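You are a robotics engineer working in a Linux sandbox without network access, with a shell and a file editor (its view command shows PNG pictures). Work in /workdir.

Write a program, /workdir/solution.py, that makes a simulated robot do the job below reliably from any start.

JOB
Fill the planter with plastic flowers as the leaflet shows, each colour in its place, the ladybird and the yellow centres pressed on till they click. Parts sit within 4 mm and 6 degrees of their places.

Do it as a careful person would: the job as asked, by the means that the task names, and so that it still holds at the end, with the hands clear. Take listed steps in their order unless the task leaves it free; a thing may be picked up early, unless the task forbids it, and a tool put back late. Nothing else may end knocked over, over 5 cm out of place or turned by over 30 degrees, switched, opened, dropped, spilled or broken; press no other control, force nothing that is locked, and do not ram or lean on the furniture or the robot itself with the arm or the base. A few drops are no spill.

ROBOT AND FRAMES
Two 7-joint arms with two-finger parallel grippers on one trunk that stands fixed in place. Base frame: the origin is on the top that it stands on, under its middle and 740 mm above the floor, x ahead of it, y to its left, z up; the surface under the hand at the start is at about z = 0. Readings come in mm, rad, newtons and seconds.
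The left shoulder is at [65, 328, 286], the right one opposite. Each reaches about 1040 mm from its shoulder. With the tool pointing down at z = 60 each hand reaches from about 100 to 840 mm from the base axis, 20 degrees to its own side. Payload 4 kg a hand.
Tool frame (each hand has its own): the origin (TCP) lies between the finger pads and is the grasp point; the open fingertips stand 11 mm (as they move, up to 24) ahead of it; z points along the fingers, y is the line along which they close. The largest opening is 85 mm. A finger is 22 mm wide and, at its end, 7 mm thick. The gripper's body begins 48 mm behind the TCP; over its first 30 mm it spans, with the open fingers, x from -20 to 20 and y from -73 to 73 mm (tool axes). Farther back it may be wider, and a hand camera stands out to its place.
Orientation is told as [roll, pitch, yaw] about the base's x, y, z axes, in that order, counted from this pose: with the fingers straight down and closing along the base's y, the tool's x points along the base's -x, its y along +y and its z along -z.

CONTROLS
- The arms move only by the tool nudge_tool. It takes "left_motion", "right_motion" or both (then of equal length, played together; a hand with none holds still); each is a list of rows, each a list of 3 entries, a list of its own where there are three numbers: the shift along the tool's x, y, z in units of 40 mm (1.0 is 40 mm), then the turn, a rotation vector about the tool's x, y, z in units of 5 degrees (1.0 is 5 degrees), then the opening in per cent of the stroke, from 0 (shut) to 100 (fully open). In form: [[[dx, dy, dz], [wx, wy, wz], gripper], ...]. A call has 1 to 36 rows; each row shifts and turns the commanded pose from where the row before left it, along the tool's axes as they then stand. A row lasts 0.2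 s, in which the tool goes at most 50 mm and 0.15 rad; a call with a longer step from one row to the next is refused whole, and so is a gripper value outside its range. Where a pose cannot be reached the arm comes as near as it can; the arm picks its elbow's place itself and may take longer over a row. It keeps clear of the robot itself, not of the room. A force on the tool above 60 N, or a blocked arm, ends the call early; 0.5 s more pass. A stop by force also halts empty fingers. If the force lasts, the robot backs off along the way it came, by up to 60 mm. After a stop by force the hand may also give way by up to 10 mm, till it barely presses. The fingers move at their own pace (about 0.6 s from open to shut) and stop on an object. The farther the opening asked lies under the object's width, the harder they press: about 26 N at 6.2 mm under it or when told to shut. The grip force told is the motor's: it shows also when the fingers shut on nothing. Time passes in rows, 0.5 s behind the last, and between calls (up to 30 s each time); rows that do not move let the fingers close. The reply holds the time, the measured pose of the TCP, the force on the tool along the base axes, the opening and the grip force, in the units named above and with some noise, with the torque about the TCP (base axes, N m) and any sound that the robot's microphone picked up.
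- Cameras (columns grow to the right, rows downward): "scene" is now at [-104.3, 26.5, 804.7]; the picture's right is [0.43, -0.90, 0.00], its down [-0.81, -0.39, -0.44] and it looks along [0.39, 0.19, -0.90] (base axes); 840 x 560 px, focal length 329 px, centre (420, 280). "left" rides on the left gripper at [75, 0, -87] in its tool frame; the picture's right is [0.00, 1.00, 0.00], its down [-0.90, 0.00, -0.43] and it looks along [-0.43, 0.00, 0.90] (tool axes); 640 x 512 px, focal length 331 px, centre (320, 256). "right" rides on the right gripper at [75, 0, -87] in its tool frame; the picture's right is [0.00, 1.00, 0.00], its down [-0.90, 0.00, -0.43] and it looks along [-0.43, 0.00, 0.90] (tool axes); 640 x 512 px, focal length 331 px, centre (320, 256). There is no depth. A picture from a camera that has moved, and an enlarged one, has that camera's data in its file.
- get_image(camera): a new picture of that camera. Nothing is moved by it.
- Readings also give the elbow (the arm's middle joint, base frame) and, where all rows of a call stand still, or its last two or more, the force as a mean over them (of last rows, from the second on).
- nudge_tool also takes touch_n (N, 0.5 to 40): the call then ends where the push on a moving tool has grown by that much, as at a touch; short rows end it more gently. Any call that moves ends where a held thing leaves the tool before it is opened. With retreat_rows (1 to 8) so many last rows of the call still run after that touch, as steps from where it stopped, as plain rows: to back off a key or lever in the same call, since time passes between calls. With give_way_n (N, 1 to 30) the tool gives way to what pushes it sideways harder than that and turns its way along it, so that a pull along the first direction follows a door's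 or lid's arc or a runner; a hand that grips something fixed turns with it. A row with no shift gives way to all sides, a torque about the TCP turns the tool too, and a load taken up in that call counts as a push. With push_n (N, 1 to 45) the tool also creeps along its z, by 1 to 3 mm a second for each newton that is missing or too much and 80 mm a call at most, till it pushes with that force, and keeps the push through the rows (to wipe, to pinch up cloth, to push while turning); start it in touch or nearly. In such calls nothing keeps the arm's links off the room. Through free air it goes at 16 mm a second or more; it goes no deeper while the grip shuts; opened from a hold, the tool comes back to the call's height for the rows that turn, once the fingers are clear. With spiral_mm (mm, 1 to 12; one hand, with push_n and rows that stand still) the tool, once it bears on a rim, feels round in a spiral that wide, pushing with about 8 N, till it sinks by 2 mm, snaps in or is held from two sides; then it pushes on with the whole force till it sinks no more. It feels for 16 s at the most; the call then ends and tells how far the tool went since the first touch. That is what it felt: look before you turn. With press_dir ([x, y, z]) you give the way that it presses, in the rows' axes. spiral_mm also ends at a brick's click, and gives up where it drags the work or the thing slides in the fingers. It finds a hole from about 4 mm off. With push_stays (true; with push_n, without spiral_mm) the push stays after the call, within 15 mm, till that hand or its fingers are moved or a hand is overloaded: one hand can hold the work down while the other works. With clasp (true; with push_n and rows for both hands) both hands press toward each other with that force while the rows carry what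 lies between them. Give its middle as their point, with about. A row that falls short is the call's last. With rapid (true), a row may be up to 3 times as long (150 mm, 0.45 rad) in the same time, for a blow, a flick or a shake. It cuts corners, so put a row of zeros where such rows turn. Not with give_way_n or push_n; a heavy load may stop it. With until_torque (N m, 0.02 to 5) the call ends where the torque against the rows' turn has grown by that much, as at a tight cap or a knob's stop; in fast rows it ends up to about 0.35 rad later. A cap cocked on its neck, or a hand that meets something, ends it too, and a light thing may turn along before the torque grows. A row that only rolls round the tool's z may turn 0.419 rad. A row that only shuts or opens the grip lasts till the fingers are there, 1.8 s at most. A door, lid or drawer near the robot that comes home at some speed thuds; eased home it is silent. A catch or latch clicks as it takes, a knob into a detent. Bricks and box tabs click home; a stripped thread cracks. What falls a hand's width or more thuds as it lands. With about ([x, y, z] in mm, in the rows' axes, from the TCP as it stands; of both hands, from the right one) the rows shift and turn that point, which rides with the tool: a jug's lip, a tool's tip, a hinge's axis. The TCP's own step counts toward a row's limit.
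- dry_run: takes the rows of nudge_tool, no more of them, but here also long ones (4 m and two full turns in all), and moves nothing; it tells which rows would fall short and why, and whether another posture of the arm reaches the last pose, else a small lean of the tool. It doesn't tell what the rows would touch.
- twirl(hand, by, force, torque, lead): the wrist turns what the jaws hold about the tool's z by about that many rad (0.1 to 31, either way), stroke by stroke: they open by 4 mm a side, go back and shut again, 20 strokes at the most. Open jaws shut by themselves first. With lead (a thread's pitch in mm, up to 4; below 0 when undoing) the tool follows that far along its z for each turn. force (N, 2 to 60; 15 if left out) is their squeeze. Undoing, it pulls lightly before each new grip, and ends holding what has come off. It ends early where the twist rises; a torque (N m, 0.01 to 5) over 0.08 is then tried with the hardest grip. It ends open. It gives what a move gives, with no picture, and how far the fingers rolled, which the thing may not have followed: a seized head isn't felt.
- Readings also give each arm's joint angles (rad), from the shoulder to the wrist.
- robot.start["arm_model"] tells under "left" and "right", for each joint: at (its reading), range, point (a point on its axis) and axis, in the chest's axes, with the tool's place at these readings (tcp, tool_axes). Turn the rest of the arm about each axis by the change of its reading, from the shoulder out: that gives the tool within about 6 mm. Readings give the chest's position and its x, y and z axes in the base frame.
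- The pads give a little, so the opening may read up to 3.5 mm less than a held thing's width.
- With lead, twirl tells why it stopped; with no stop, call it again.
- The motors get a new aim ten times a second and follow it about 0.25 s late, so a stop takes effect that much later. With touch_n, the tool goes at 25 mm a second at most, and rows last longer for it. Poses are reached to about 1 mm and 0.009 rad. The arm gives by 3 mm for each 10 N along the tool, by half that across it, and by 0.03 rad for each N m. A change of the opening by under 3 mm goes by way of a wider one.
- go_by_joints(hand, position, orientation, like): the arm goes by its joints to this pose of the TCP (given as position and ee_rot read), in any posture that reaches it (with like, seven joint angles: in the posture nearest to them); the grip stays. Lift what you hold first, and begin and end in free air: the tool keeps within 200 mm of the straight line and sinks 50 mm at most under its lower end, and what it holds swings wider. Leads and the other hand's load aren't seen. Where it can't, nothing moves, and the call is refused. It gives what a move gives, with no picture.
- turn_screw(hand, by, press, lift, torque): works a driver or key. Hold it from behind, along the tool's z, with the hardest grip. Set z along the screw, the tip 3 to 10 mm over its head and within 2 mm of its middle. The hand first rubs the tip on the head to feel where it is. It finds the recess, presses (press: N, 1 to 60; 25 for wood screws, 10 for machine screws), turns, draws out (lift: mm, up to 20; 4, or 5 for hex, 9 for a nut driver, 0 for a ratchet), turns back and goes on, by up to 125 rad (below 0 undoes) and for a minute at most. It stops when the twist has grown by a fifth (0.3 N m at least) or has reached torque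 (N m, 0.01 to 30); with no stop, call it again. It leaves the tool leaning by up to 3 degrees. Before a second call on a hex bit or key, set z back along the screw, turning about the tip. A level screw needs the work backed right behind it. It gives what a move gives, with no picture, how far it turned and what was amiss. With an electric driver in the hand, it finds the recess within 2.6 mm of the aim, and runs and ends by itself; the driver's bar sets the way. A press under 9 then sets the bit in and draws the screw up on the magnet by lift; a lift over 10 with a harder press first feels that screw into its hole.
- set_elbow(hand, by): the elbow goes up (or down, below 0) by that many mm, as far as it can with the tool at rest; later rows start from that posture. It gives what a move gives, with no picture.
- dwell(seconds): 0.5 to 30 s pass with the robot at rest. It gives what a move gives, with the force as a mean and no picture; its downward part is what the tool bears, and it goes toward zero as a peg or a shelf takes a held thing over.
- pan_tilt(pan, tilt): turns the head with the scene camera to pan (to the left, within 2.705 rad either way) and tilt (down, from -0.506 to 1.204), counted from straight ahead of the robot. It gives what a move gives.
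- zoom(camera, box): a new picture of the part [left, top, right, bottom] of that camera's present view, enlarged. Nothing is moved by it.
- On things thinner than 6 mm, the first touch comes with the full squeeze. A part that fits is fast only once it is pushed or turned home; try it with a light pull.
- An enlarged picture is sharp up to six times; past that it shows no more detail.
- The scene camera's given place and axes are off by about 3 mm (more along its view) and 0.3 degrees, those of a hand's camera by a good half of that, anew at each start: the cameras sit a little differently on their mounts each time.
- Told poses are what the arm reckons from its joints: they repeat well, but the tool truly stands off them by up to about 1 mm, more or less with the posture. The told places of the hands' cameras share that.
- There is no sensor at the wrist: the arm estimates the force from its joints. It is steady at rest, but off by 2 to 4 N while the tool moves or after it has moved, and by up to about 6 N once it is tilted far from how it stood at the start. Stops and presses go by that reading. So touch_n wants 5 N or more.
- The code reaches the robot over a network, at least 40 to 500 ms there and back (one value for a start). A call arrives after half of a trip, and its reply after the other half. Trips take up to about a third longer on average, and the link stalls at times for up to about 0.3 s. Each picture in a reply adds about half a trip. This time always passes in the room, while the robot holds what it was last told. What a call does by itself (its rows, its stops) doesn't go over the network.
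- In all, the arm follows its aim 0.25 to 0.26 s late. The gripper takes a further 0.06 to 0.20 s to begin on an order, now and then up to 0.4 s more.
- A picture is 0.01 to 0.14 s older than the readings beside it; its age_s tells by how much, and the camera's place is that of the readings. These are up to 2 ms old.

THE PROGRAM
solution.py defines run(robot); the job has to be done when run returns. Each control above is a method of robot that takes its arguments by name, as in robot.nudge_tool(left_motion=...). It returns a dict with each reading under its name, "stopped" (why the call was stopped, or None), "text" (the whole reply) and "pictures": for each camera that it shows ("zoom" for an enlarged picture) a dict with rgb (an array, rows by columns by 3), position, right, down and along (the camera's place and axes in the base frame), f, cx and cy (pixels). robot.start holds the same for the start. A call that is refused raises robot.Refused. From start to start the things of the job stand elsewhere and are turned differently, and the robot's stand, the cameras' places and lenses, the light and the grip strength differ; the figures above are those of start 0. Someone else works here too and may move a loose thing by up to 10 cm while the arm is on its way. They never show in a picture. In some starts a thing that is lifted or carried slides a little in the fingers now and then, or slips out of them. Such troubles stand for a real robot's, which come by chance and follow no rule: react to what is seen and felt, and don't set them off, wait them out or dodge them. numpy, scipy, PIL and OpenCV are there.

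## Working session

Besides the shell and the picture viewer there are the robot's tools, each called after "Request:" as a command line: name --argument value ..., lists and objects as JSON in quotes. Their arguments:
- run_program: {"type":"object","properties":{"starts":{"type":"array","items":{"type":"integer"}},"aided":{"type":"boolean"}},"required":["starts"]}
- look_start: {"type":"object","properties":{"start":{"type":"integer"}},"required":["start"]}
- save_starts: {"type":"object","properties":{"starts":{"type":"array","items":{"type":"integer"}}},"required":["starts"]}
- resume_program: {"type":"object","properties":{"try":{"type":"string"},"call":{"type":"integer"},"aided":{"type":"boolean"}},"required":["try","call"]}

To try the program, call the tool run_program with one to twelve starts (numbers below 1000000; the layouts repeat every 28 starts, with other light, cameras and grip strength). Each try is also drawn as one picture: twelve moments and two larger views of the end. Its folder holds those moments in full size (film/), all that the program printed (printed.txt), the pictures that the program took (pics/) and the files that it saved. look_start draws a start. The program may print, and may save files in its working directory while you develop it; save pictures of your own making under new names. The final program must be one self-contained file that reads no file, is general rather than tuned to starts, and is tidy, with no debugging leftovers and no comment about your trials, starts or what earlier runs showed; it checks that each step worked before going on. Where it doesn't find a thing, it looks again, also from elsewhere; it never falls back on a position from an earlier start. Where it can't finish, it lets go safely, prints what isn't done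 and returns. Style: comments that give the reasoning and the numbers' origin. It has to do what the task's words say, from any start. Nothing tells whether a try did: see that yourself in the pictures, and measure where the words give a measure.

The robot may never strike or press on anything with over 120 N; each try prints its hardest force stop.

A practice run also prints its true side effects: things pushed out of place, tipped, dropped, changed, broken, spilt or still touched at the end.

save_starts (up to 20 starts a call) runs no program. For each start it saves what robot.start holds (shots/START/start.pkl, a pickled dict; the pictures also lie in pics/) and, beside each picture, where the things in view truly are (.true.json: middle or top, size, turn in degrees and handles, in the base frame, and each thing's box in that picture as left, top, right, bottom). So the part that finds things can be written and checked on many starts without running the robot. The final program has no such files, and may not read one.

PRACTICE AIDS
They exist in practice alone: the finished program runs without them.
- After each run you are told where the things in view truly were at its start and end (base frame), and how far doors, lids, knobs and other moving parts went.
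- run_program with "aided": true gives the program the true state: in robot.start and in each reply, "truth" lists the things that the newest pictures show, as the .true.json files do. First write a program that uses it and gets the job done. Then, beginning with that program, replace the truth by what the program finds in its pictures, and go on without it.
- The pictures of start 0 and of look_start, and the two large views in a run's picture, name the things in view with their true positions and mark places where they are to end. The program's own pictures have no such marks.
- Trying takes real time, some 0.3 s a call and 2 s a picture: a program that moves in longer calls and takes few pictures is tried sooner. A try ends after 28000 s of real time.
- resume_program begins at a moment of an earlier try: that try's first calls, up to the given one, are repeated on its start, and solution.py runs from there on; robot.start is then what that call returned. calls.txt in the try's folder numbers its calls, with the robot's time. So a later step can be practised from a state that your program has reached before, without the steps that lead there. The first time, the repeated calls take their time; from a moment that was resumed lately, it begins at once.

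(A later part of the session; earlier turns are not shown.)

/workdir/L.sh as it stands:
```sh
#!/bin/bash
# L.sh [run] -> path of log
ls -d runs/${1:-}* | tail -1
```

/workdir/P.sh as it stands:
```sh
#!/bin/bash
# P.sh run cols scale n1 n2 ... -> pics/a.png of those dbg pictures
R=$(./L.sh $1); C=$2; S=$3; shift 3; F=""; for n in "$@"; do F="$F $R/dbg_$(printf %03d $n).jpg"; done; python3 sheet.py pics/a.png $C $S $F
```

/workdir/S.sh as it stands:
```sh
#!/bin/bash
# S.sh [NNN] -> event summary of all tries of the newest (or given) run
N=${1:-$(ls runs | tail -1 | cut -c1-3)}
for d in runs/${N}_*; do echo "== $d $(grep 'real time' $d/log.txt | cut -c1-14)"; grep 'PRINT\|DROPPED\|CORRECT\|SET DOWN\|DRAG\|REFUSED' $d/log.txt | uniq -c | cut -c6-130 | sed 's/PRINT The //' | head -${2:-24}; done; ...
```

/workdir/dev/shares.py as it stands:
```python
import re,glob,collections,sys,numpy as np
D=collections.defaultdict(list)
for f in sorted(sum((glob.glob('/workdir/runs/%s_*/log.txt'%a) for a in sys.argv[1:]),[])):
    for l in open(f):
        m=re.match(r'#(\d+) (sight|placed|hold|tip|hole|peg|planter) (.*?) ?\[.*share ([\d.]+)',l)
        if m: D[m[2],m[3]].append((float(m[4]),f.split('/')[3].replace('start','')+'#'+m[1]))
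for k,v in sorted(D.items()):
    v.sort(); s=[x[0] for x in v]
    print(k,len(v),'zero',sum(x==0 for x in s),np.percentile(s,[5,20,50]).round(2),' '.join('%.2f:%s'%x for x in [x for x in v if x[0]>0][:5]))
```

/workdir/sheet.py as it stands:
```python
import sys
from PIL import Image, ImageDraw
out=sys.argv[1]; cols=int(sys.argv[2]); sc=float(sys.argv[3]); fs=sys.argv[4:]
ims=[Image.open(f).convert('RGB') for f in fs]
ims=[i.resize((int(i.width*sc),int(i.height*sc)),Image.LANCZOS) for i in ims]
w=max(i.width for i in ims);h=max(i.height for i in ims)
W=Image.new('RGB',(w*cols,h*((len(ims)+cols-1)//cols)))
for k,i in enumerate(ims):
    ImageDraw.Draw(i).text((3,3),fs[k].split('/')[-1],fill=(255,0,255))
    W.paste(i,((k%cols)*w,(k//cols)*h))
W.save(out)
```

Request:
run_program --starts '[9,15,16,18,19,20,21,22,23,24,26]' --aided true

```text
start 9: the program ran to its end; ended at 1375 s after 795 calls; force stops 0; side effects: none; picture: runs/033_start9/film.png
truly, at the start (base frame, mm): marbled planter middle [221.0, -91.0, 24.0], turned 176.0 degrees; tall stem middle [500.0, -309.0, 78.0], turned -90.0 degrees; flower head middle [256.0, 258.0, 6.0], turned -154.0 degrees; leaf collar middle [365.0, 124.0, 7.0], turned 86.0 degrees; short stem middle [500.0, -401.0, 58.0], turned -90.0 degrees; flower head middle [244.0, 148.0, 6.0], turned 79.0 degrees; tall stem middle [500.0, -355.0, 78.0], turned -90.0 degrees; flower head middle [541.0, 333.0, 6.0], turned 80.0 degrees; leaf collar middle [205.0, 63.0, 7.0], turned -176.0 degrees; short stem middle [500.0, -263.0, 58.0], turned -90.0 degrees; flower head middle [308.0, 34.0, 6.0], turned 164.0 degrees; tall stem middle [500.0, -447.0, 78.0], turned -90.0 degrees; flower head middle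 [513.0, -97.0, 6.0], turned -166.0 degrees; leaf collar middle [462.0, 193.0, 7.0], turned -84.0 degrees; flower centre middle [343.0, -370.0, 7.0], turned 126.0 degrees; flower centre middle [141.0, -236.0, 7.0], turned 37.0 degrees
truly, at the end (base frame, mm): marbled planter middle [221.0, -91.0, 24.0], turned 176.0 degrees; tall stem middle [341.0, -108.0, 84.0], turned -94.0 degrees; flower head middle [340.0, -110.0, 143.0], turned -112.0 degrees; leaf collar middle [221.0, -100.0, 77.0], turned -4.0 degrees; short stem middle [161.0, -97.0, 64.0], turned -79.0 degrees; flower head middle [282.0, -103.0, 103.0], turned 31.0 degrees; tall stem middle [221.0, -100.0, 84.0], turned -49.0 degrees; flower head middle [223.0, -101.0, 143.0], turned -39.0 degrees; leaf collar middle [340.0, -108.0, 77.0], turned 176.0 degrees; short stem middle [280.0, -104.0, 64.0], turned -94.0 degrees; flower head middle [163.0, -98.0, 103.0], turned -41.0 degrees; tall stem middle [101.0, -93.0, 84.0], turned -18.0 degrees; flower head middle [100.0, -90.0, 143.0], turned 105.0 degrees; leaf collar middle [101.0, -92.0, 77.0], turned -4.0 degrees; flower centre middle [161.0, -97.0, 116.0], turned -177.0 degrees; flower centre middle [280.0, -104.0, 116.0], turned -27.0 degrees
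The planter is finished.

start 15: the program ran to its end; ended at 1407 s after 924 calls; force stops 0; side effects: none; picture: runs/033_start15/film.png
truly, at the start (base frame, mm): marbled planter middle [207.0, -7.0, 24.0], turned 102.0 degrees; tall stem middle [554.0, -293.0, 78.0], turned -108.0 degrees; flower head middle [408.0, 248.0, 6.0], turned -1.0 degrees; leaf collar middle [432.0, -48.0, 7.0], turned 59.0 degrees; short stem middle [526.0, -381.0, 58.0], turned -108.0 degrees; flower head middle [438.0, 388.0, 6.0], turned -90.0 degrees; tall stem middle [540.0, -337.0, 78.0], turned -108.0 degrees; flower head middle [314.0, 281.0, 6.0], turned -176.0 degrees; leaf collar middle [312.0, -14.0, 7.0], turned -104.0 degrees; short stem middle [568.0, -250.0, 58.0], turned -108.0 degrees; flower head middle [176.0, 290.0, 6.0], turned 124.0 degrees; tall stem middle [512.0, -425.0, 78.0], turned -108.0 degrees; flower head middle [362.0, 144.0, 6.0], turned -175.0 degrees; leaf collar middle [338.0, 422.0, 7.0], turned 17.0 degrees; flower centre middle [327.0, -225.0, 7.0], turned -39.0 degrees; flower centre middle [359.0, -79.0, 7.0], turned 166.0 degrees
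truly, at the end (base frame, mm): marbled planter middle [208.0, -6.0, 24.0], turned 102.0 degrees; tall stem middle [222.0, -125.0, 84.0], turned -165.0 degrees; flower head middle [221.0, -127.0, 143.0], turned -114.0 degrees; leaf collar middle [199.0, -8.0, 77.0], turned 102.0 degrees; short stem middle [186.0, 51.0, 64.0], turned -156.0 degrees; flower head middle [208.0, -67.0, 103.0], turned 174.0 degrees; tall stem middle [198.0, -8.0, 84.0], turned -51.0 degrees; flower head middle [197.0, -5.0, 143.0], turned 102.0 degrees; leaf collar middle [222.0, -125.0, 77.0], turned -79.0 degrees; short stem middle [210.0, -67.0, 64.0], turned -157.0 degrees; flower head middle [186.0, 49.0, 103.0], turned -115.0 degrees; tall stem middle [174.0, 110.0, 84.0], turned -71.0 degrees; flower head middle [172.0, 110.0, 143.0], turned 173.0 degrees; leaf collar middle [174.0, 110.0, 77.0], turned -78.0 degrees; flower centre middle [186.0, 51.0, 116.0], turned -13.0 degrees; flower centre middle [210.0, -67.0, 116.0], turned -152.0 degrees
The planter is finished.

start 16: the program ran to its end; ended at 1139 s after 783 calls; force stops 0; side effects: none; picture: runs/033_start16/film.png
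truly, at the start (base frame, mm): marbled planter middle [315.0, 71.0, 24.0], turned 1.0 degrees; tall stem middle [463.0, -231.0, 78.0], turned -87.0 degrees; flower head middle [366.0, 296.0, 6.0], turned -166.0 degrees; leaf collar middle [415.0, 211.0, 7.0], turned 134.0 degrees; short stem middle [467.0, -323.0, 58.0], turned -87.0 degrees; flower head middle [286.0, 265.0, 6.0], turned -179.0 degrees; tall stem middle [465.0, -277.0, 78.0], turned -87.0 degrees; flower head middle [354.0, 486.0, 6.0], turned 163.0 degrees; leaf collar middle [304.0, 177.0, 7.0], turned -127.0 degrees; short stem middle [460.0, -185.0, 58.0], turned -87.0 degrees; flower head middle [515.0, 392.0, 6.0], turned -78.0 degrees; tall stem middle [470.0, -369.0, 78.0], turned -87.0 degrees; flower head middle [159.0, 224.0, 6.0], turned -115.0 degrees; leaf collar middle [441.0, 489.0, 7.0], turned 47.0 degrees; flower centre middle [464.0, -46.0, 7.0], turned 89.0 degrees; flower centre middle [306.0, -2.0, 7.0], turned -10.0 degrees
truly, at the end (base frame, mm): marbled planter middle [315.0, 71.0, 24.0], turned 1.0 degrees; tall stem middle [195.0, 79.0, 84.0], turned -85.0 degrees; flower head middle [193.0, 79.0, 143.0], turned 145.0 degrees; leaf collar middle [315.0, 81.0, 77.0], turned 1.0 degrees; flower head middle [254.0, 78.0, 103.0], turned -143.0 degrees; tall stem middle [315.0, 81.0, 84.0], turned -41.0 degrees; flower head middle [316.0, 84.0, 143.0], turned 73.0 degrees; leaf collar middle [195.0, 79.0, 77.0], turned 1.0 degrees; short stem middle [255.0, 80.0, 64.0], turned -70.0 degrees; flower head middle [374.0, 80.0, 103.0], turned -143.0 degrees; tall stem middle [435.0, 83.0, 84.0], turned -26.0 degrees; flower head middle [436.0, 82.0, 143.0], turned -72.0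 degrees; leaf collar middle [435.0, 83.0, 77.0], turned 1.0 degrees; flower centre middle [315.0, 81.0, 156.0], turned 105.0 degrees; flower centre middle [255.0, 80.0, 116.0], turned 126.0 degrees; flower centre middle [375.0, 82.0, 116.0], turned -106.0 degrees
The planter is finished.

start 18: the program ran to its end; ended at 1188 s after 842 calls; force stops 0; side effects: none; picture: runs/033_start18/film.png
truly, at the start (base frame, mm): marbled planter middle [241.0, -46.0, 24.0], turned -77.0 degrees; tall stem middle [449.0, -303.0, 78.0], turned -91.0 degrees; flower head middle [465.0, -151.0, 6.0], turned 130.0 degrees; leaf collar middle [408.0, -37.0, 7.0], turned -86.0 degrees; short stem middle [447.0, -395.0, 58.0], turned -91.0 degrees; flower head middle [302.0, 200.0, 6.0], turned -8.0 degrees; tall stem middle [448.0, -349.0, 78.0], turned -91.0 degrees; flower head middle [148.0, 167.0, 6.0], turned 41.0 degrees; leaf collar middle [457.0, 297.0, 7.0], turned 144.0 degrees; short stem middle [449.0, -257.0, 58.0], turned -91.0 degrees; flower head middle [344.0, 274.0, 6.0], turned 24.0 degrees; tall stem middle [447.0, -441.0, 78.0], turned -91.0 degrees; flower head middle [561.0, 320.0, 6.0], turned 43.0 degrees; leaf collar middle [366.0, 401.0, 7.0], turned -144.0 degrees; flower centre middle [544.0, -254.0, 7.0], turned 27.0 degrees; flower centre middle [330.0, -404.0, 7.0], turned 49.0 degrees
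truly, at the end (base frame, mm): marbled planter middle [241.0, -45.0, 24.0], turned -77.0 degrees; tall stem middle [225.0, 74.0, 84.0], turned 14.0 degrees; flower head middle [222.0, 75.0, 143.0], turned 138.0 degrees; leaf collar middle [225.0, 74.0, 77.0], turned -78.0 degrees; short stem middle [264.0, -102.0, 64.0], turned 27.0 degrees; flower head middle [236.0, 16.0, 103.0], turned 138.0 degrees; tall stem middle [251.0, -43.0, 84.0], turned -18.0 degrees; flower head middle [253.0, -43.0, 143.0], turned -5.0 degrees; leaf collar middle [251.0, -44.0, 77.0], turned -77.0 degrees; short stem middle [238.0, 15.0, 64.0], turned 25.0 degrees; flower head middle [262.0, -100.0, 103.0], turned 138.0 degrees; tall stem middle [277.0, -160.0, 84.0], turned -34.0 degrees; flower head middle [280.0, -160.0, 143.0], turned -6.0 degrees; leaf collar middle [277.0, -160.0, 77.0], turned -77.0 degrees; flower centre middle [225.0, 74.0, 156.0], turned 55.0 degrees; flower centre middle [251.0, -43.0, 156.0], turned 136.0 degrees
The planter is finished.

start 19: the program ran to its end; ended at 1063 s after 752 calls; force stops 0; side effects: none; picture: runs/033_start19/film.png
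truly, at the start (base frame, mm): marbled planter middle [290.0, -42.0, 24.0], turned -91.0 degrees; tall stem middle [462.0, -280.0, 78.0], turned -104.0 degrees; flower head middle [155.0, 175.0, 6.0], turned -48.0 degrees; leaf collar middle [423.0, -3.0, 7.0], turned 77.0 degrees; short stem middle [440.0, -369.0, 58.0], turned -104.0 degrees; flower head middle [489.0, 320.0, 6.0], turned -93.0 degrees; tall stem middle [451.0, -325.0, 78.0], turned -104.0 degrees; flower head middle [406.0, 107.0, 6.0], turned -131.0 degrees; leaf collar middle [580.0, 373.0, 7.0], turned 113.0 degrees; short stem middle [473.0, -236.0, 58.0], turned -104.0 degrees; flower head middle [195.0, -93.0, 6.0], turned 55.0 degrees; tall stem middle [429.0, -414.0, 78.0], turned -104.0 degrees; flower head middle [368.0, 339.0, 6.0], turned -10.0 degrees; leaf collar middle [266.0, 199.0, 7.0], turned -47.0 degrees; flower centre middle [401.0, -130.0, 7.0], turned 156.0 degrees; flower centre middle [265.0, -300.0, 7.0], turned -53.0 degrees
truly, at the end (base frame, mm): marbled planter middle [290.0, -42.0, 24.0], turned -91.0 degrees; tall stem middle [301.0, 78.0, 84.0], turned -151.0 degrees; flower head middle [299.0, 77.0, 143.0], turned -163.0 degrees; leaf collar middle [301.0, 78.0, 77.0], turned 89.0 degrees; short stem middle [299.0, -102.0, 64.0], turned 2.0 degrees; flower head middle [299.0, 19.0, 103.0], turned 126.0 degrees; tall stem middle [300.0, -42.0, 84.0], turned -44.0 degrees; flower head middle [298.0, -43.0, 143.0], turned -164.0 degrees; leaf collar middle [299.0, -162.0, 77.0], turned 89.0 degrees; short stem middle [301.0, 18.0, 64.0], turned -17.0 degrees; flower head middle [300.0, -101.0, 103.0], turned 53.0 degrees; tall stem middle [299.0, -162.0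, 84.0], turned -45.0 degrees; flower head middle [299.0, -164.0, 143.0], turned -91.0 degrees; leaf collar middle [300.0, -42.0, 77.0], turned 89.0 degrees; flower centre middle [301.0, 18.0, 116.0], turned -145.0 degrees; flower centre middle [300.0, -42.0, 156.0], turned -54.0 degrees
The planter is finished.

start 20: the program ran to its end; ended at 1097 s after 792 calls; force stops 0; side effects: none; picture: runs/033_start20/film.png
truly, at the start (base frame, mm): marbled planter middle [334.0, -50.0, 24.0], turned -93.0 degrees; tall stem middle [493.0, -329.0, 78.0], turned -95.0 degrees; flower head middle [398.0, 428.0, 6.0], turned 98.0 degrees; leaf collar middle [224.0, 342.0, 7.0], turned 13.0 degrees; short stem middle [485.0, -421.0, 58.0], turned -95.0 degrees; flower head middle [146.0, -86.0, 6.0], turned -113.0 degrees; tall stem middle [489.0, -375.0, 78.0], turned -95.0 degrees; flower head middle [179.0, 127.0, 6.0], turned -35.0 degrees; leaf collar middle [295.0, 171.0, 7.0], turned 122.0 degrees; short stem middle [497.0, -283.0, 58.0], turned -95.0 degrees; flower head middle [434.0, 160.0, 6.0], turned -104.0 degrees; tall stem middle [482.0, -467.0, 78.0], turned -95.0 degrees; flower head middle [310.0, 377.0, 6.0], turned 150.0 degrees; leaf collar middle [453.0, 76.0, 7.0], turned -180.0 degrees; flower centre middle [310.0, -298.0, 7.0], turned -158.0 degrees; flower centre middle [396.0, -306.0, 7.0], turned 59.0 degrees
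truly, at the end (base frame, mm): marbled planter middle [334.0, -50.0, 24.0], turned -93.0 degrees; tall stem middle [351.0, 69.0, 84.0], turned -23.0 degrees; flower head middle [349.0, 70.0, 143.0], turned 123.0 degrees; leaf collar middle [337.0, -171.0, 77.0], turned -93.0 degrees; short stem middle [341.0, -111.0, 64.0], turned 18.0 degrees; flower head middle [347.0, 6.0, 103.0], turned -93.0 degrees; tall stem middle [344.0, -51.0, 84.0], turned -38.0 degrees; flower head middle [344.0, -53.0, 143.0], turned -93.0 degrees; leaf collar middle [344.0, -51.0, 77.0], turned -93.0 degrees; short stem middle [347.0, 9.0, 64.0], turned -156.0 degrees; flower head middle [341.0, -113.0, 103.0], turned -93.0 degrees; tall stem middle [338.0, -171.0, 84.0], turned -84.0 degrees; flower head middle [336.0, -170.0, 143.0], turned 122.0 degrees; leaf collar middle [351.0, 69.0, 77.0], turned -93.0 degrees; flower centre middle [341.0, -111.0, 116.0], turned 153.0 degrees; flower centre middle [351.0, 69.0, 156.0], turned 71.0 degrees
The planter is finished.

start 21: the program ran to its end; ended at 1031 s after 754 calls; force stops 0; side effects: none; picture: runs/033_start21/film.png
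truly, at the start (base frame, mm): marbled planter middle [345.0, 46.0, 24.0], turned 178.0 degrees; tall stem middle [520.0, -240.0, 78.0], turned -96.0 degrees; flower head middle [402.0, 362.0, 6.0], turned 84.0 degrees; leaf collar middle [283.0, 431.0, 7.0], turned 115.0 degrees; short stem middle [511.0, -332.0, 58.0], turned -96.0 degrees; flower head middle [368.0, 260.0, 6.0], turned 57.0 degrees; tall stem middle [515.0, -286.0, 78.0], turned -96.0 degrees; flower head middle [390.0, 515.0, 6.0], turned -76.0 degrees; leaf collar middle [371.0, 170.0, 7.0], turned -90.0 degrees; short stem middle [525.0, -195.0, 58.0], turned -96.0 degrees; flower head middle [422.0, 437.0, 6.0], turned -153.0 degrees; tall stem middle [506.0, -378.0, 78.0], turned -96.0 degrees; flower head middle [462.0, 255.0, 6.0], turned -26.0 degrees; leaf collar middle [181.0, 155.0, 7.0], turned 58.0 degrees; flower centre middle [141.0, 1.0, 7.0], turned 68.0 degrees; flower centre middle [328.0, -78.0, 7.0], turned 92.0 degrees
truly, at the end (base frame, mm): marbled planter middle [345.0, 46.0, 24.0], turned 178.0 degrees; tall stem middle [464.0, 33.0, 84.0], turned -82.0 degrees; flower head middle [466.0, 32.0, 143.0], turned -38.0 degrees; leaf collar middle [224.0, 40.0, 77.0], turned -2.0 degrees; short stem middle [285.0, 38.0, 64.0], turned -83.0 degrees; flower head middle [406.0, 37.0, 103.0], turned 34.0 degrees; tall stem middle [345.0, 36.0, 84.0], turned -57.0 degrees; flower head middle [344.0, 34.0, 143.0], turned -110.0 degrees; leaf collar middle [465.0, 32.0, 77.0], turned 179.0 degrees; short stem middle [405.0, 35.0, 64.0], turned -68.0 degrees; flower head middle [282.0, 38.0, 103.0], turned 177.0 degrees; tall stem middle [225.0, 40.0, 84.0], turned -22.0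 degrees; flower head middle [224.0, 37.0, 143.0], turned -110.0 degrees; leaf collar middle [345.0, 36.0, 77.0], turned -1.0 degrees; flower centre middle [285.0, 38.0, 116.0], turned 143.0 degrees; flower centre middle [405.0, 35.0, 116.0], turned 119.0 degrees
The planter is finished.

start 22: the program ran to its end; ended at 1426 s after 807 calls; force stops 0; side effects: none; picture: runs/033_start22/film.png
truly, at the start (base frame, mm): marbled planter middle [263.0, 17.0, 24.0], turned -88.0 degrees; tall stem middle [477.0, -246.0, 78.0], turned -97.0 degrees; flower head middle [402.0, 148.0, 6.0], turned 127.0 degrees; leaf collar middle [136.0, 184.0, 7.0], turned -143.0 degrees; short stem middle [466.0, -337.0, 58.0], turned -97.0 degrees; flower head middle [321.0, 222.0, 6.0], turned -176.0 degrees; tall stem middle [472.0, -291.0, 78.0], turned -97.0 degrees; flower head middle [233.0, 293.0, 6.0], turned 2.0 degrees; leaf collar middle [421.0, 404.0, 7.0], turned 4.0 degrees; short stem middle [483.0, -200.0, 58.0], turned -97.0 degrees; flower head middle [328.0, 348.0, 6.0], turned 168.0 degrees; tall stem middle [460.0, -383.0, 78.0], turned -97.0 degrees; flower head middle [351.0, 24.0, 6.0], turned -98.0 degrees; leaf collar middle [224.0, 422.0, 7.0], turned -109.0 degrees; flower centre middle [164.0, -6.0, 7.0], turned -50.0 degrees; flower centre middle [300.0, -210.0, 7.0], turned -70.0 degrees
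truly, at the end (base frame, mm): marbled planter middle [263.0, 17.0, 24.0], turned -89.0 degrees; tall stem middle [270.0, 137.0, 84.0], turned -35.0 degrees; flower head middle [402.0, 148.0, 6.0], turned 127.0 degrees; leaf collar middle [136.0, 184.0, 7.0], turned -143.0 degrees; short stem middle [275.0, -43.0, 64.0], turned -110.0 degrees; flower head middle [321.0, 222.0, 6.0], turned -176.0 degrees; tall stem middle [274.0, 17.0, 84.0], turned -50.0 degrees; flower head middle [233.0, 293.0, 6.0], turned 2.0 degrees; leaf collar middle [421.0, 404.0, 7.0], turned 4.0 degrees; short stem middle [272.0, 77.0, 64.0], turned -5.0 degrees; flower head middle [328.0, 348.0, 6.0], turned 168.0 degrees; tall stem middle [460.0, -383.0, 78.0], turned -97.0 degrees; flower head middle [351.0, 24.0, 6.0], turned -98.0 degrees; leaf collar middle [224.0, 422.0, 7.0], turned -109.0 degrees; flower centre middle [164.0, -6.0, 7.0], turned -50.0 degrees; flower centre middle [300.0, -210.0, 7.0], turned -70.0 degrees
Not done: green tall stem of flower 5, teal leaf collar of flower 1, teal leaf collar of f

start 23: the program ran to its end; ended at 1588 s after 853 calls; force stops 0; side effects: none; picture: runs/033_start23/film.png
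truly, at the start (base frame, mm): marbled planter middle [256.0, 239.0, 24.0], turned -96.0 degrees; tall stem middle [450.0, -59.0, 78.0], turned -90.0 degrees; flower head middle [539.0, 570.0, 6.0], turned 88.0 degrees; leaf collar middle [277.0, 441.0, 7.0], turned 145.0 degrees; short stem middle [450.0, -151.0, 58.0], turned -90.0 degrees; tall stem middle [450.0, -105.0, 78.0], turned -90.0 degrees; leaf collar middle [407.0, 135.0, 7.0], turned 34.0 degrees; short stem middle [450.0, -13.0, 58.0], turned -90.0 degrees; flower head middle [458.0, 641.0, 6.0], turned 60.0 degrees; tall stem middle [450.0, -197.0, 78.0], turned -90.0 degrees; flower head middle [408.0, 347.0, 6.0], turned 86.0 degrees; leaf collar middle [394.0, 204.0, 7.0], turned -153.0 degrees; flower centre middle [293.0, -64.0, 7.0], turned 134.0 degrees; flower centre middle [376.0, 6.0, 7.0], turned -7.0 degrees; flower centre middle [210.0, -43.0, 7.0], turned 107.0 degrees; flower centre middle [370.0, 51.0, 7.0], turned -110.0 degrees
truly, at the end (base frame, mm): marbled planter middle [256.0, 239.0, 24.0], turned -96.0 degrees; tall stem middle [279.0, 358.0, 84.0], turned -7.0 degrees; flower head middle [280.0, 359.0, 143.0], turned 48.0 degrees; leaf collar middle [253.0, 119.0, 77.0], turned -97.0 degrees; short stem middle [272.0, 298.0, 64.0], turned 9.0 degrees; flower head middle [271.0, 300.0, 103.0], turned 118.0 degrees; tall stem middle [266.0, 239.0, 84.0], turned -36.0 degrees; flower head middle [266.0, 237.0, 143.0], turned -96.0 degrees; leaf collar middle [265.0, 239.0, 77.0], turned 84.0 degrees; short stem middle [259.0, 179.0, 64.0], turned -21.0 degrees; flower head middle [261.0, 178.0, 103.0], turned -25.0 degrees; tall stem middle [253.0, 119.0, 84.0],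 turned -96.0 degrees; flower head middle [254.0, 121.0, 143.0], turned 48.0 degrees; leaf collar middle [279.0, 358.0, 77.0], turned 84.0 degrees; flower centre middle [253.0, 119.0, 156.0], turned 127.0 degrees; flower centre middle [279.0, 358.0, 156.0], turned 76.0 degrees
The planter is finished.

start 24: the program ran to its end; ended at 1191 s after 807 calls; force stops 0; side effects: none; picture: runs/033_start24/film.png
truly, at the start (base frame, mm): marbled planter middle [303.0, 82.0, 24.0], turned -85.0 degrees; tall stem middle [419.0, -96.0, 78.0], turned -98.0 degrees; flower head middle [427.0, 414.0, 6.0], turned -175.0 degrees; leaf collar middle [211.0, 29.0, 7.0], turned 89.0 degrees; short stem middle [406.0, -187.0, 58.0], turned -98.0 degrees; flower head middle [484.0, 74.0, 6.0], turned -178.0 degrees; tall stem middle [412.0, -141.0, 78.0], turned -98.0 degrees; flower head middle [458.0, 508.0, 6.0], turned -164.0 degrees; leaf collar middle [404.0, 96.0, 7.0], turned -178.0 degrees; short stem middle [425.0, -50.0, 58.0], turned -98.0 degrees; flower head middle [151.0, 128.0, 6.0], turned 87.0 degrees; tall stem middle [400.0, -232.0, 78.0], turned -98.0 degrees; flower head middle [144.0, 231.0, 6.0], turned 160.0 degrees; leaf collar middle [414.0, 280.0, 7.0], turned -28.0 degrees; flower centre middle [276.0, -113.0, 7.0], turned -131.0 degrees; flower centre middle [562.0, -321.0, 7.0], turned -59.0 degrees
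truly, at the end (base frame, mm): marbled planter middle [305.0, 149.0, 24.0], turned -85.0 degrees; tall stem middle [305.0, 269.0, 84.0], turned -3.0 degrees; flower head middle [303.0, 268.0, 143.0], turned -157.0 degrees; leaf collar middle [315.0, 150.0, 77.0], turned 95.0 degrees; short stem middle [320.0, 90.0, 64.0], turned -17.0 degrees; flower head middle [310.0, 212.0, 103.0], turned 59.0 degrees; tall stem middle [315.0, 150.0, 84.0], turned -78.0 degrees; flower head middle [313.0, 149.0, 143.0], turned -157.0 degrees; leaf collar middle [304.0, 269.0, 77.0], turned 95.0 degrees; short stem middle [310.0, 210.0, 64.0], turned -18.0 degrees; flower head middle [318.0, 92.0, 103.0], turned 130.0 degrees; tall stem middle [326.0, 30.0, 84.0], turned -78.0 degrees; flower head middle [323.0, 29.0, 143.0], turned -158.0 degrees; leaf collar middle [325.0, 31.0, 77.0], turned 95.0 degrees; flower centre middle [320.0, 90.0, 116.0], turned 173.0 degrees; flower centre middle [325.0, 30.0, 156.0], turned -114.0 degrees
The planter is finished.

start 26: the program ran to its end; ended at 1153 s after 775 calls; force stops 0; side effects: none; picture: runs/033_start26/film.png
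truly, at the start (base frame, mm): marbled planter middle [315.0, 75.0, 24.0], turned -171.0 degrees; tall stem middle [497.0, -252.0, 78.0], turned -86.0 degrees; flower head middle [153.0, 249.0, 6.0], turned -53.0 degrees; leaf collar middle [492.0, 278.0, 7.0], turned -85.0 degrees; short stem middle [504.0, -344.0, 58.0], turned -86.0 degrees; flower head middle [242.0, 326.0, 6.0], turned 129.0 degrees; tall stem middle [500.0, -298.0, 78.0], turned -86.0 degrees; flower head middle [485.0, 473.0, 6.0], turned -33.0 degrees; leaf collar middle [493.0, 374.0, 7.0], turned 112.0 degrees; short stem middle [493.0, -207.0, 58.0], turned -86.0 degrees; flower head middle [326.0, 436.0, 6.0], turned 12.0 degrees; tall stem middle [507.0, -390.0, 78.0], turned -86.0 degrees; flower head middle [450.0, 198.0, 6.0], turned -19.0 degrees; leaf collar middle [320.0, 188.0, 7.0], turned 100.0 degrees; flower centre middle [248.0, -183.0, 7.0], turned 155.0 degrees; flower centre middle [404.0, -77.0, 7.0], turned 104.0 degrees
truly, at the end (base frame, mm): marbled planter middle [315.0, 76.0, 24.0], turned -171.0 degrees; tall stem middle [435.0, 84.0, 84.0], turned -90.0 degrees; flower head middle [434.0, 86.0, 143.0], turned 116.0 degrees; leaf collar middle [317.0, 66.0, 77.0], turned 9.0 degrees; short stem middle [257.0, 57.0, 64.0], turned -61.0 degrees; flower head middle [374.0, 77.0, 103.0], turned 116.0 degrees; tall stem middle [317.0, 66.0, 84.0], turned -38.0 degrees; flower head middle [317.0, 64.0, 143.0], turned -100.0 degrees; leaf collar middle [198.0, 48.0, 77.0], turned 8.0 degrees; flower head middle [259.0, 57.0, 103.0], turned -28.0 degrees; tall stem middle [198.0, 48.0, 84.0], turned -17.0 degrees; flower head middle [198.0, 46.0, 143.0], turned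 -99.0 degrees; leaf collar middle [435.0, 84.0, 77.0], turned -172.0 degrees; flower centre middle [435.0, 84.0, 156.0], turned 164.0 degrees; flower centre middle [376.0, 75.0, 116.0], turned 142.0 degrees; flower centre middle [257.0, 57.0, 116.0], turned 22.0 degrees
The planter is finished.
```

```bash
cd /workdir && ./S.sh 033 9; python3 dev/shares.py 033 | cut -c1-140
```

```text
== runs/033_start15 real time 1029
 1 SET DOWN [324.  20.   0.] yaw 119.8 tilt 0.0 [-10.   0.]
 1 SET DOWN [324.  36.   0.] yaw -60.1 tilt 0.0 [-11.  -5.]
 1 red head of flower 1: it has slid too far in the fingers. [1]
 1 SET DOWN [324.03  20.02   0.16] yaw -71.6 tilt 0.0 [-11.   1.]
 1 planter is finished. [2]
== runs/033_start16 real time 914.
 1 SET DOWN [388.01 196.01   0.02] yaw 150.2 tilt 0.1 [-8.  0.]
 1 planter is finished. [1]
== runs/033_start18 real time 962.
 1 CORRECT red ladybird
 1 green short stem of flower 2: the right arm did not arrive (stopped (right hand): the held thing left the tool; 
 1 DROPPED [307.67 -28.58 181.92] yaw 90.3 tilt 0.5
 1 planter is finished. [2]
== runs/033_start19 real time 891.
 1 planter is finished. [1]
== runs/033_start20 real time 909.
 1 SET DOWN [451.98 -11.99   0.03] yaw 60.1 tilt 0.2 [21.  0.]
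 1 red head of flower 1: it is no longer where it was seen. [1]
 1 planter is finished. [2]
== runs/033_start21 real time 836.
 1 planter is finished. [1]
== runs/033_start22 real time 1100
 1 PRINT Getting ready: the views of the planter do not agree. [1]
 1 PRINT Getting ready: the views of the planter do not agree. [2]
 1 PRINT Getting ready: the views of the planter do not agree. [3]
 1 PRINT Getting ready: the views of the planter do not agree. [4]
 1 SET DOWN [436.08 -28.14   0.01] yaw -45.0 tilt 0.2 [-9.  0.]
 1 green tall stem of flower 5: it is no longer where it was seen. [5]
 1 green tall stem of flower 5: it is no longer where it was seen. [6]
 1 green tall stem of flower 5: it is no longer where it was seen. [7]
 1 green tall stem of flower 5: it is no longer where it was seen. [8]
== runs/033_start23 real time 1089
 1 teal leaf collar of flower 3: the left arm did not arrive (stopped in row 1 (left hand): the held thing left the
 1 DROPPED [405.16 135.48  29.99] yaw 33.7 tilt 0.0
 1 DRAG left [30. -5.] [47.63 27.5   0.  ] True
 1 teal leaf collar of flower 5: the fingers could not get at it. [2]
 1 red head of flower 1: the left arm did not arrive (stopped (left hand): the held thing left the tool; the comman
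 1 DROPPED [244.79 365.28 182.6 ] yaw -23.5 tilt 0.3
 1 planter is finished. [4]
== runs/033_start24 real time 942.
 1 PRINT Getting ready: the views of the planter do not agree. [1]
 1 SET DOWN [196.  20.   0.] yaw 120.0 tilt 0.0 [ 6. -0.]
 1 planter is finished. [2]
== runs/033_start26 real time 931.
 1 planter is finished. [1]
== runs/033_start9 real time 987.
 1 teal leaf collar of flower 3: it is no longer where it was seen. [1]
 1 planter is finished. [2]
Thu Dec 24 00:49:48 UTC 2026
('hold', 'centre') 150 zero 0 [0.92 0.97 1.  ] 0.74:033_21#161 0.75:033_18#141 0.83:033_15#139 0.83:033_21#128 0.86:033_20#119
('hold', 'head') 172 zero 0 [0.83 0.87 0.9 ] 0.73:033_15#148 0.79:033_24#165 0.81:033_19#154 0.82:033_23#133 0.82:033_23#134
('hold', 'ladybird') 34 zero 0 [0.82 0.87 0.92] 0.82:033_24#43 0.82:033_9#46 0.82:033_9#49 0.85:033_24#42 0.85:033_24#46
('hold', 'leaf collar') 98 zero 0 [0.97 0.98 1.  ] 0.94:033_23#106 0.96:033_16#83 0.96:033_19#89 0.96:033_20#83 0.96:033_23#107
('hold', 'short stem') 45 zero 0 [0.88 0.93 1.  ] 0.84:033_9#56 0.87:033_21#45 0.88:033_23#46 0.88:033_23#54 0.90:033_20#55
('hold', 'tall stem') 66 zero 0 [0.88 0.91 0.94] 0.75:033_9#84 0.84:033_21#74 0.86:033_9#77 0.88:033_23#72 0.89:033_21#59
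('hole', '') 54 zero 0 [1. 1. 1.] 1.00:033_15#51 1.00:033_15#58 1.00:033_15#65 1.00:033_15#72 1.00:033_15#79
('peg', '') 11 zero 0 [1. 1. 1.] 1.00:033_15#44 1.00:033_16#42 1.00:033_18#45 1.00:033_19#40 1.00:033_20#43
('placed', 'centre') 50 zero 0 [0.98 1.   1.  ] 0.98:033_16#139 0.98:033_18#146 0.98:033_21#134 0.98:033_9#147 1.00:033_15#128
('placed', 'head') 100 zero 0 [0.81 0.83 0.85] 0.79:033_20#154 0.79:033_26#207 0.80:033_21#174 0.80:033_21#198 0.80:033_9#155
('placed', 'ladybird') 22 zero 0 [0.93 0.94 1.  ] 0.90:033_23#216 0.93:033_18#47 0.93:033_20#45 0.93:033_24#47 0.93:033_9#50
('placed', 'leaf collar') 60 zero 0 [0.98 0.99 1.  ] 0.95:033_18#98 0.97:033_15#112 0.97:033_16#107 0.98:033_16#88 0.98:033_18#114
('placed', 'short stem') 22 zero 0 [0.91 0.97 0.99] 0.83:033_9#64 0.91:033_9#57 0.95:033_21#53 0.96:033_23#50 0.97:033_18#62
('placed', 'tall stem') 32 zero 0 [0.8  0.96 1.  ] 0.76:033_9#78 0.80:033_23#73 0.80:033_9#85 0.87:033_23#85 0.91:033_18#83
('planter', '') 432 zero 0 [0.87 0.94 1.  ] 0.51:033_15#32 0.51:033_16#28 0.51:033_9#34 0.56:033_26#36 0.75:033_9#40
('sight', 'centre') 100 zero 0 [1. 1. 1.] 1.00:033_15#121 1.00:033_15#122 1.00:033_15#137 1.00:033_15#138 1.00:033_15#159
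('sight', 'head') 106 zero 1 [0.81 0.83 0.86] 0.79:033_16#158 0.79:033_20#164 0.81:033_15#186 0.81:033_20#148 0.81:033_23#160
('sight', 'ladybird') 22 zero 0 [0.93 0.93 0.98] 0.92:033_24#41 0.93:033_18#41 0.93:033_20#39 0.93:033_21#33 0.93:033_22#48
('sight', 'leaf collar') 75 zero 1 [0.97 0.98 0.99] 0.95:033_23#96 0.97:033_19#88 0.97:033_21#84 0.97:033_21#93 0.97:033_24#85
('sight', 'short stem') 46 zero 0 [0.88 1.   1.  ] 0.85:033_26#47 0.86:033_15#48 0.88:033_15#55 0.89:033_18#64 0.89:033_22#63
('sight', 'tall stem') 66 zero 2 [0.8  0.99 1.  ] 0.78:033_26#61 0.79:033_15#62 0.81:033_16#61 0.85:033_16#60 0.85:033_21#54
('tip', 'short stem') 40 zero 0 [0.96 0.98 1.  ] 0.94:033_9#129 0.96:033_20#122 0.96:033_20#139 0.96:033_21#114 0.96:033_21#132
('tip', 'tall stem') 90 zero 0 [0.93 0.98 1.  ] 0.86:033_20#192 0.88:033_15#164 0.90:033_19#181 0.91:033_20#160 0.93:033_24#177
```

```bash
cd /workdir && grep -v '^  \. ' runs/033_start22/log.txt | grep 'calibrated\|planter \|PRINT Get' | head -36 | cut -c1-150; grep -h calibrated runs/033_*/log.txt | awk '{print $2,$(NF-1),substr($NF,1,5)}' | tr '\n' ';'; echo; grep -v '^  \. ' runs/033_start22/log.txt | awk '/===== green tall stem of flower 5 1 /,/===== green tall stem of flower 5 4 /' | cut -c1-150 | head -30
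```

```text
planter [257.45  16.23   0.  ] yaw -88.3 tilt 0.0 leaflet [548.82 -82.79   0.  ] yaw -0.3 tilt 0.0 ['red', 'white', 'purple', 'orange', 'pink']
#23 planter  [263.46  17.87   0.  ] yaw -88.3 tilt 0.0 share 0.90
#24 planter  [263.45  17.81   0.  ] yaw -88.3 tilt 0.0 share 0.90
#25 planter  [262.8   19.42   0.  ] yaw -88.3 tilt 0.0 share 0.89
#26 planter  [262.93  11.81   0.  ] yaw -88.3 tilt 0.0 share 0.92
#27 planter  [266.42  18.81   0.  ] yaw -88.2 tilt 0.0 share 0.88
#28 planter  [266.62  11.32   0.  ] yaw -88.3 tilt 0.0 share 0.90
#29 planter  [266.35  17.17   0.  ] yaw -88.3 tilt 0.0 share 0.90
#30 planter  [266.43  12.62   0.  ] yaw -88.3 tilt 0.0 share 0.90
calibrated left [-0.1195, 2.0134, -2.401, 0.0017, -0.0004, 0.0001, 1.7174, -1.5414, 0.0002] 20 0.12366078816380373
#31 planter  [263.94  20.37   0.  ] yaw -89.1 tilt 0.0 share 1.00
#32 planter  [265.13  18.84   0.  ] yaw -89.2 tilt 0.0 share 1.00
#33 planter  [267.69  18.44   0.  ] yaw -89.0 tilt 0.0 share 1.00
#34 planter  [266.76  18.74   0.  ] yaw -89.0 tilt 0.0 share 1.00
calibrated right [-0.3181, 0.5684, 2.3931, 0.0002, -0.0013, -0.0014, -0.1601, -0.7251, -0.0005] 20 0.3897442181111995
PRINT Getting ready: the views of the planter do not agree. [1]
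planter [257.45  16.24   0.  ] yaw -88.3 tilt 0.0 leaflet [548.82 -82.79   0.  ] yaw -0.3 tilt 0.0 ['red', 'white', 'purple', 'orange', 'pink']
#35 planter  [263.56  18.71   0.  ] yaw -89.1 tilt 0.0 share 1.00
#36 planter  [264.76  18.02   0.  ] yaw -89.2 tilt 0.0 share 1.00
#37 planter  [267.52  19.88   0.  ] yaw -89.1 tilt 0.0 share 1.00
#38 planter  [266.7   19.46   0.  ] yaw -88.9 tilt 0.0 share 1.00
calibrated right [-0.9965, 0.6433, 2.649, 0.0005, 0.0008, 0.0011, 0.6188, -1.0774, -0.0024] 19 0.3723454077259211
PRINT Getting ready: the views of the planter do not agree. [2]
planter [257.45  16.18   0.  ] yaw -88.3 tilt 0.0 leaflet [548.82 -82.79   0.  ] yaw -0.3 tilt 0.0 ['red', 'white', 'purple', 'orange', 'pink']
#39 planter  [264.47  21.1    0.  ] yaw -89.1 tilt 0.0 share 1.00
#40 planter  [266.    18.69   0.  ] yaw -89.3 tilt 0.0 share 1.00
#41 planter  [268.16  17.16   0.  ] yaw -89.1 tilt 0.0 share 1.00
#42 planter  [267.36  18.95   0.  ] yaw -89.0 tilt 0.0 share 1.00
calibrated right [0.2695, -0.1241, 2.0262, -0.003, -0.0041, -0.0022, 0.0938, -0.9712, -0.002] 16 0.49844255200707455
PRINT Getting ready: the views of the planter do not agree. [3]
planter [257.48  16.21   0.  ] yaw -88.3 tilt 0.0 leaflet [548.82 -82.79   0.  ] yaw -0.3 tilt 0.0 ['red', 'white', 'purple', 'orange', 'pink']
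#43 planter  [264.48  19.18   0.  ] yaw -89.2 tilt 0.0 share 1.00
#44 planter  [265.82  18.4    0.  ] yaw -89.2 tilt 0.0 share 1.00
#45 planter  [268.38  17.61   0.  ] yaw -89.1 tilt 0.0 share 1.00
#46 planter  [267.37  20.25   0.  ] yaw -89.0 tilt 0.0 share 1.00
calibrated right [-0.1853, 0.2072, 1.9987, -0.0016, -0.0015, -0.0032, 1.5314, -1.0192, -0.0003] 16 0.4961422927646461
left 20 0.137;right 20 0.138;left 20 0.174;right 20 0.178;left 20 0.069;right 20 0.068;left 20 0.086;right 20 0.099;left 20 0.097;right 20 0.134;left 20 0.063;right 20 0.197;left 20 0.123;right 20 0.389;right 19 0.372;right 16 0.498;right 16 0.496;left 20 0.279;right 19 0.162;left 13 0.299;right 19 0.058;left 18 0.070;left 20 0.053;right 20 0.085;left 20 0.076;right 20 0.167;
===== green tall stem of flower 5 1 cpu 68 real 462
#85 sight tall stem [ 457.35 -385.22    5.92] yaw 0.0 tilt 0.0 share 0.00
PRINT The green tall stem of flower 5: it is no longer where it was seen. [5]
===== green tall stem of flower 5 2 cpu 69 real 469
#86 scan tall stem [ 457.54 -385.19    5.91] yaw 0.0 tilt 0.0 share 1.00
#87 sight tall stem [ 457.54 -385.19    5.91] yaw 0.0 tilt 0.0 share 0.00
PRINT The green tall stem of flower 5: it is no longer where it was seen. [6]
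===== green tall stem of flower 5 3 cpu 72 real 488
   fallen [(np.float64(1.48), 90, 0), (np.float64(1.48), 0, 38), (np.float64(1.29), 91, 2), (np.float64(1.27), 90, 0)] overlap 0.71
#88 scan lost tall stem [ 430.83 -366.31   38.  ] yaw 15.6 tilt 0.0 share 0.77
#89 examine tall stem [ 430.83 -366.31  110.  ] yaw 0.0 tilt 0.0 share 0.00
PRINT The green tall stem of flower 5: it is no longer where it was seen. [7]
===== green tall stem of flower 5 4 cpu 79 real 514
```

```bash
cd /workdir && ./P.sh 033_start22 4 0.6 25 27 31 32 33 85 86 89; grep -B4 '^#85 ' runs/033_start22/log.txt | cut -c1-150;  grep -B3 '^#3[1-4] ' runs/033_start22/log.txt | grep 'travel>move' | cut -c1-150
```

```text
  . l 630.5 approach>hover>travel>follow>swing [367.7, -254.0, 256.8] [0.002, 0.0, 2.36] F [3.3, -1.0, -0.7] w 17.6 0.1 q3 -0.019  
  . l 631.7 approach>hover>travel>follow>swing [372.3, -262.6, 256.2] [0.002, -0.002, 2.361] F [2.4, -1.2, 1.3] w 17.6 0.1 q3 -0.016  
  . l 632.7 hover>travel>move [372.4, -262.5, 256.9] [0.002, 0.0, 2.361] F [2.3, -0.3, 1.9] w 17.6 0.2 q3 -0.016  
  . l 634.2 approach>hover>set_opening>rest [372.4, -262.5, 256.8] [0.002, 0.0, 2.352] F [2.5, 0.1, 1.5] w 85.3 0.0 q3 -0.017  
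#85 sight tall stem [ 457.35 -385.22    5.92] yaw 0.0 tilt 0.0 share 0.00
  . r 110.4 calibrate>travel>move [274.9, 15.9, 209.3] [-0.002, 0.002, 0.014] F [0.9, 0.1, -1.1] w 85.3 0.0 q3 -0.03  
  . r 113.7 calibrate>travel>move [275.4, 16.0, 109.4] [-0.002, -0.002, 0.021] F [-1.0, 0.6, -0.9] w 85.3 0.0 q3 -0.019  
  . r 126.3 calibrate>travel>move [275.0, 15.7, 109.7] [-0.002, 0.002, -3.121] F [-1.2, -1.2, 0.4] w 85.3 0.0 q3 0.014  
  . r 130.4 calibrate>travel>move [275.2, 15.8, 209.9] [0.0, 0.003, -3.119] F [0.0, -0.2, -2.0] w 85.3 0.1 q3 0.012  
```

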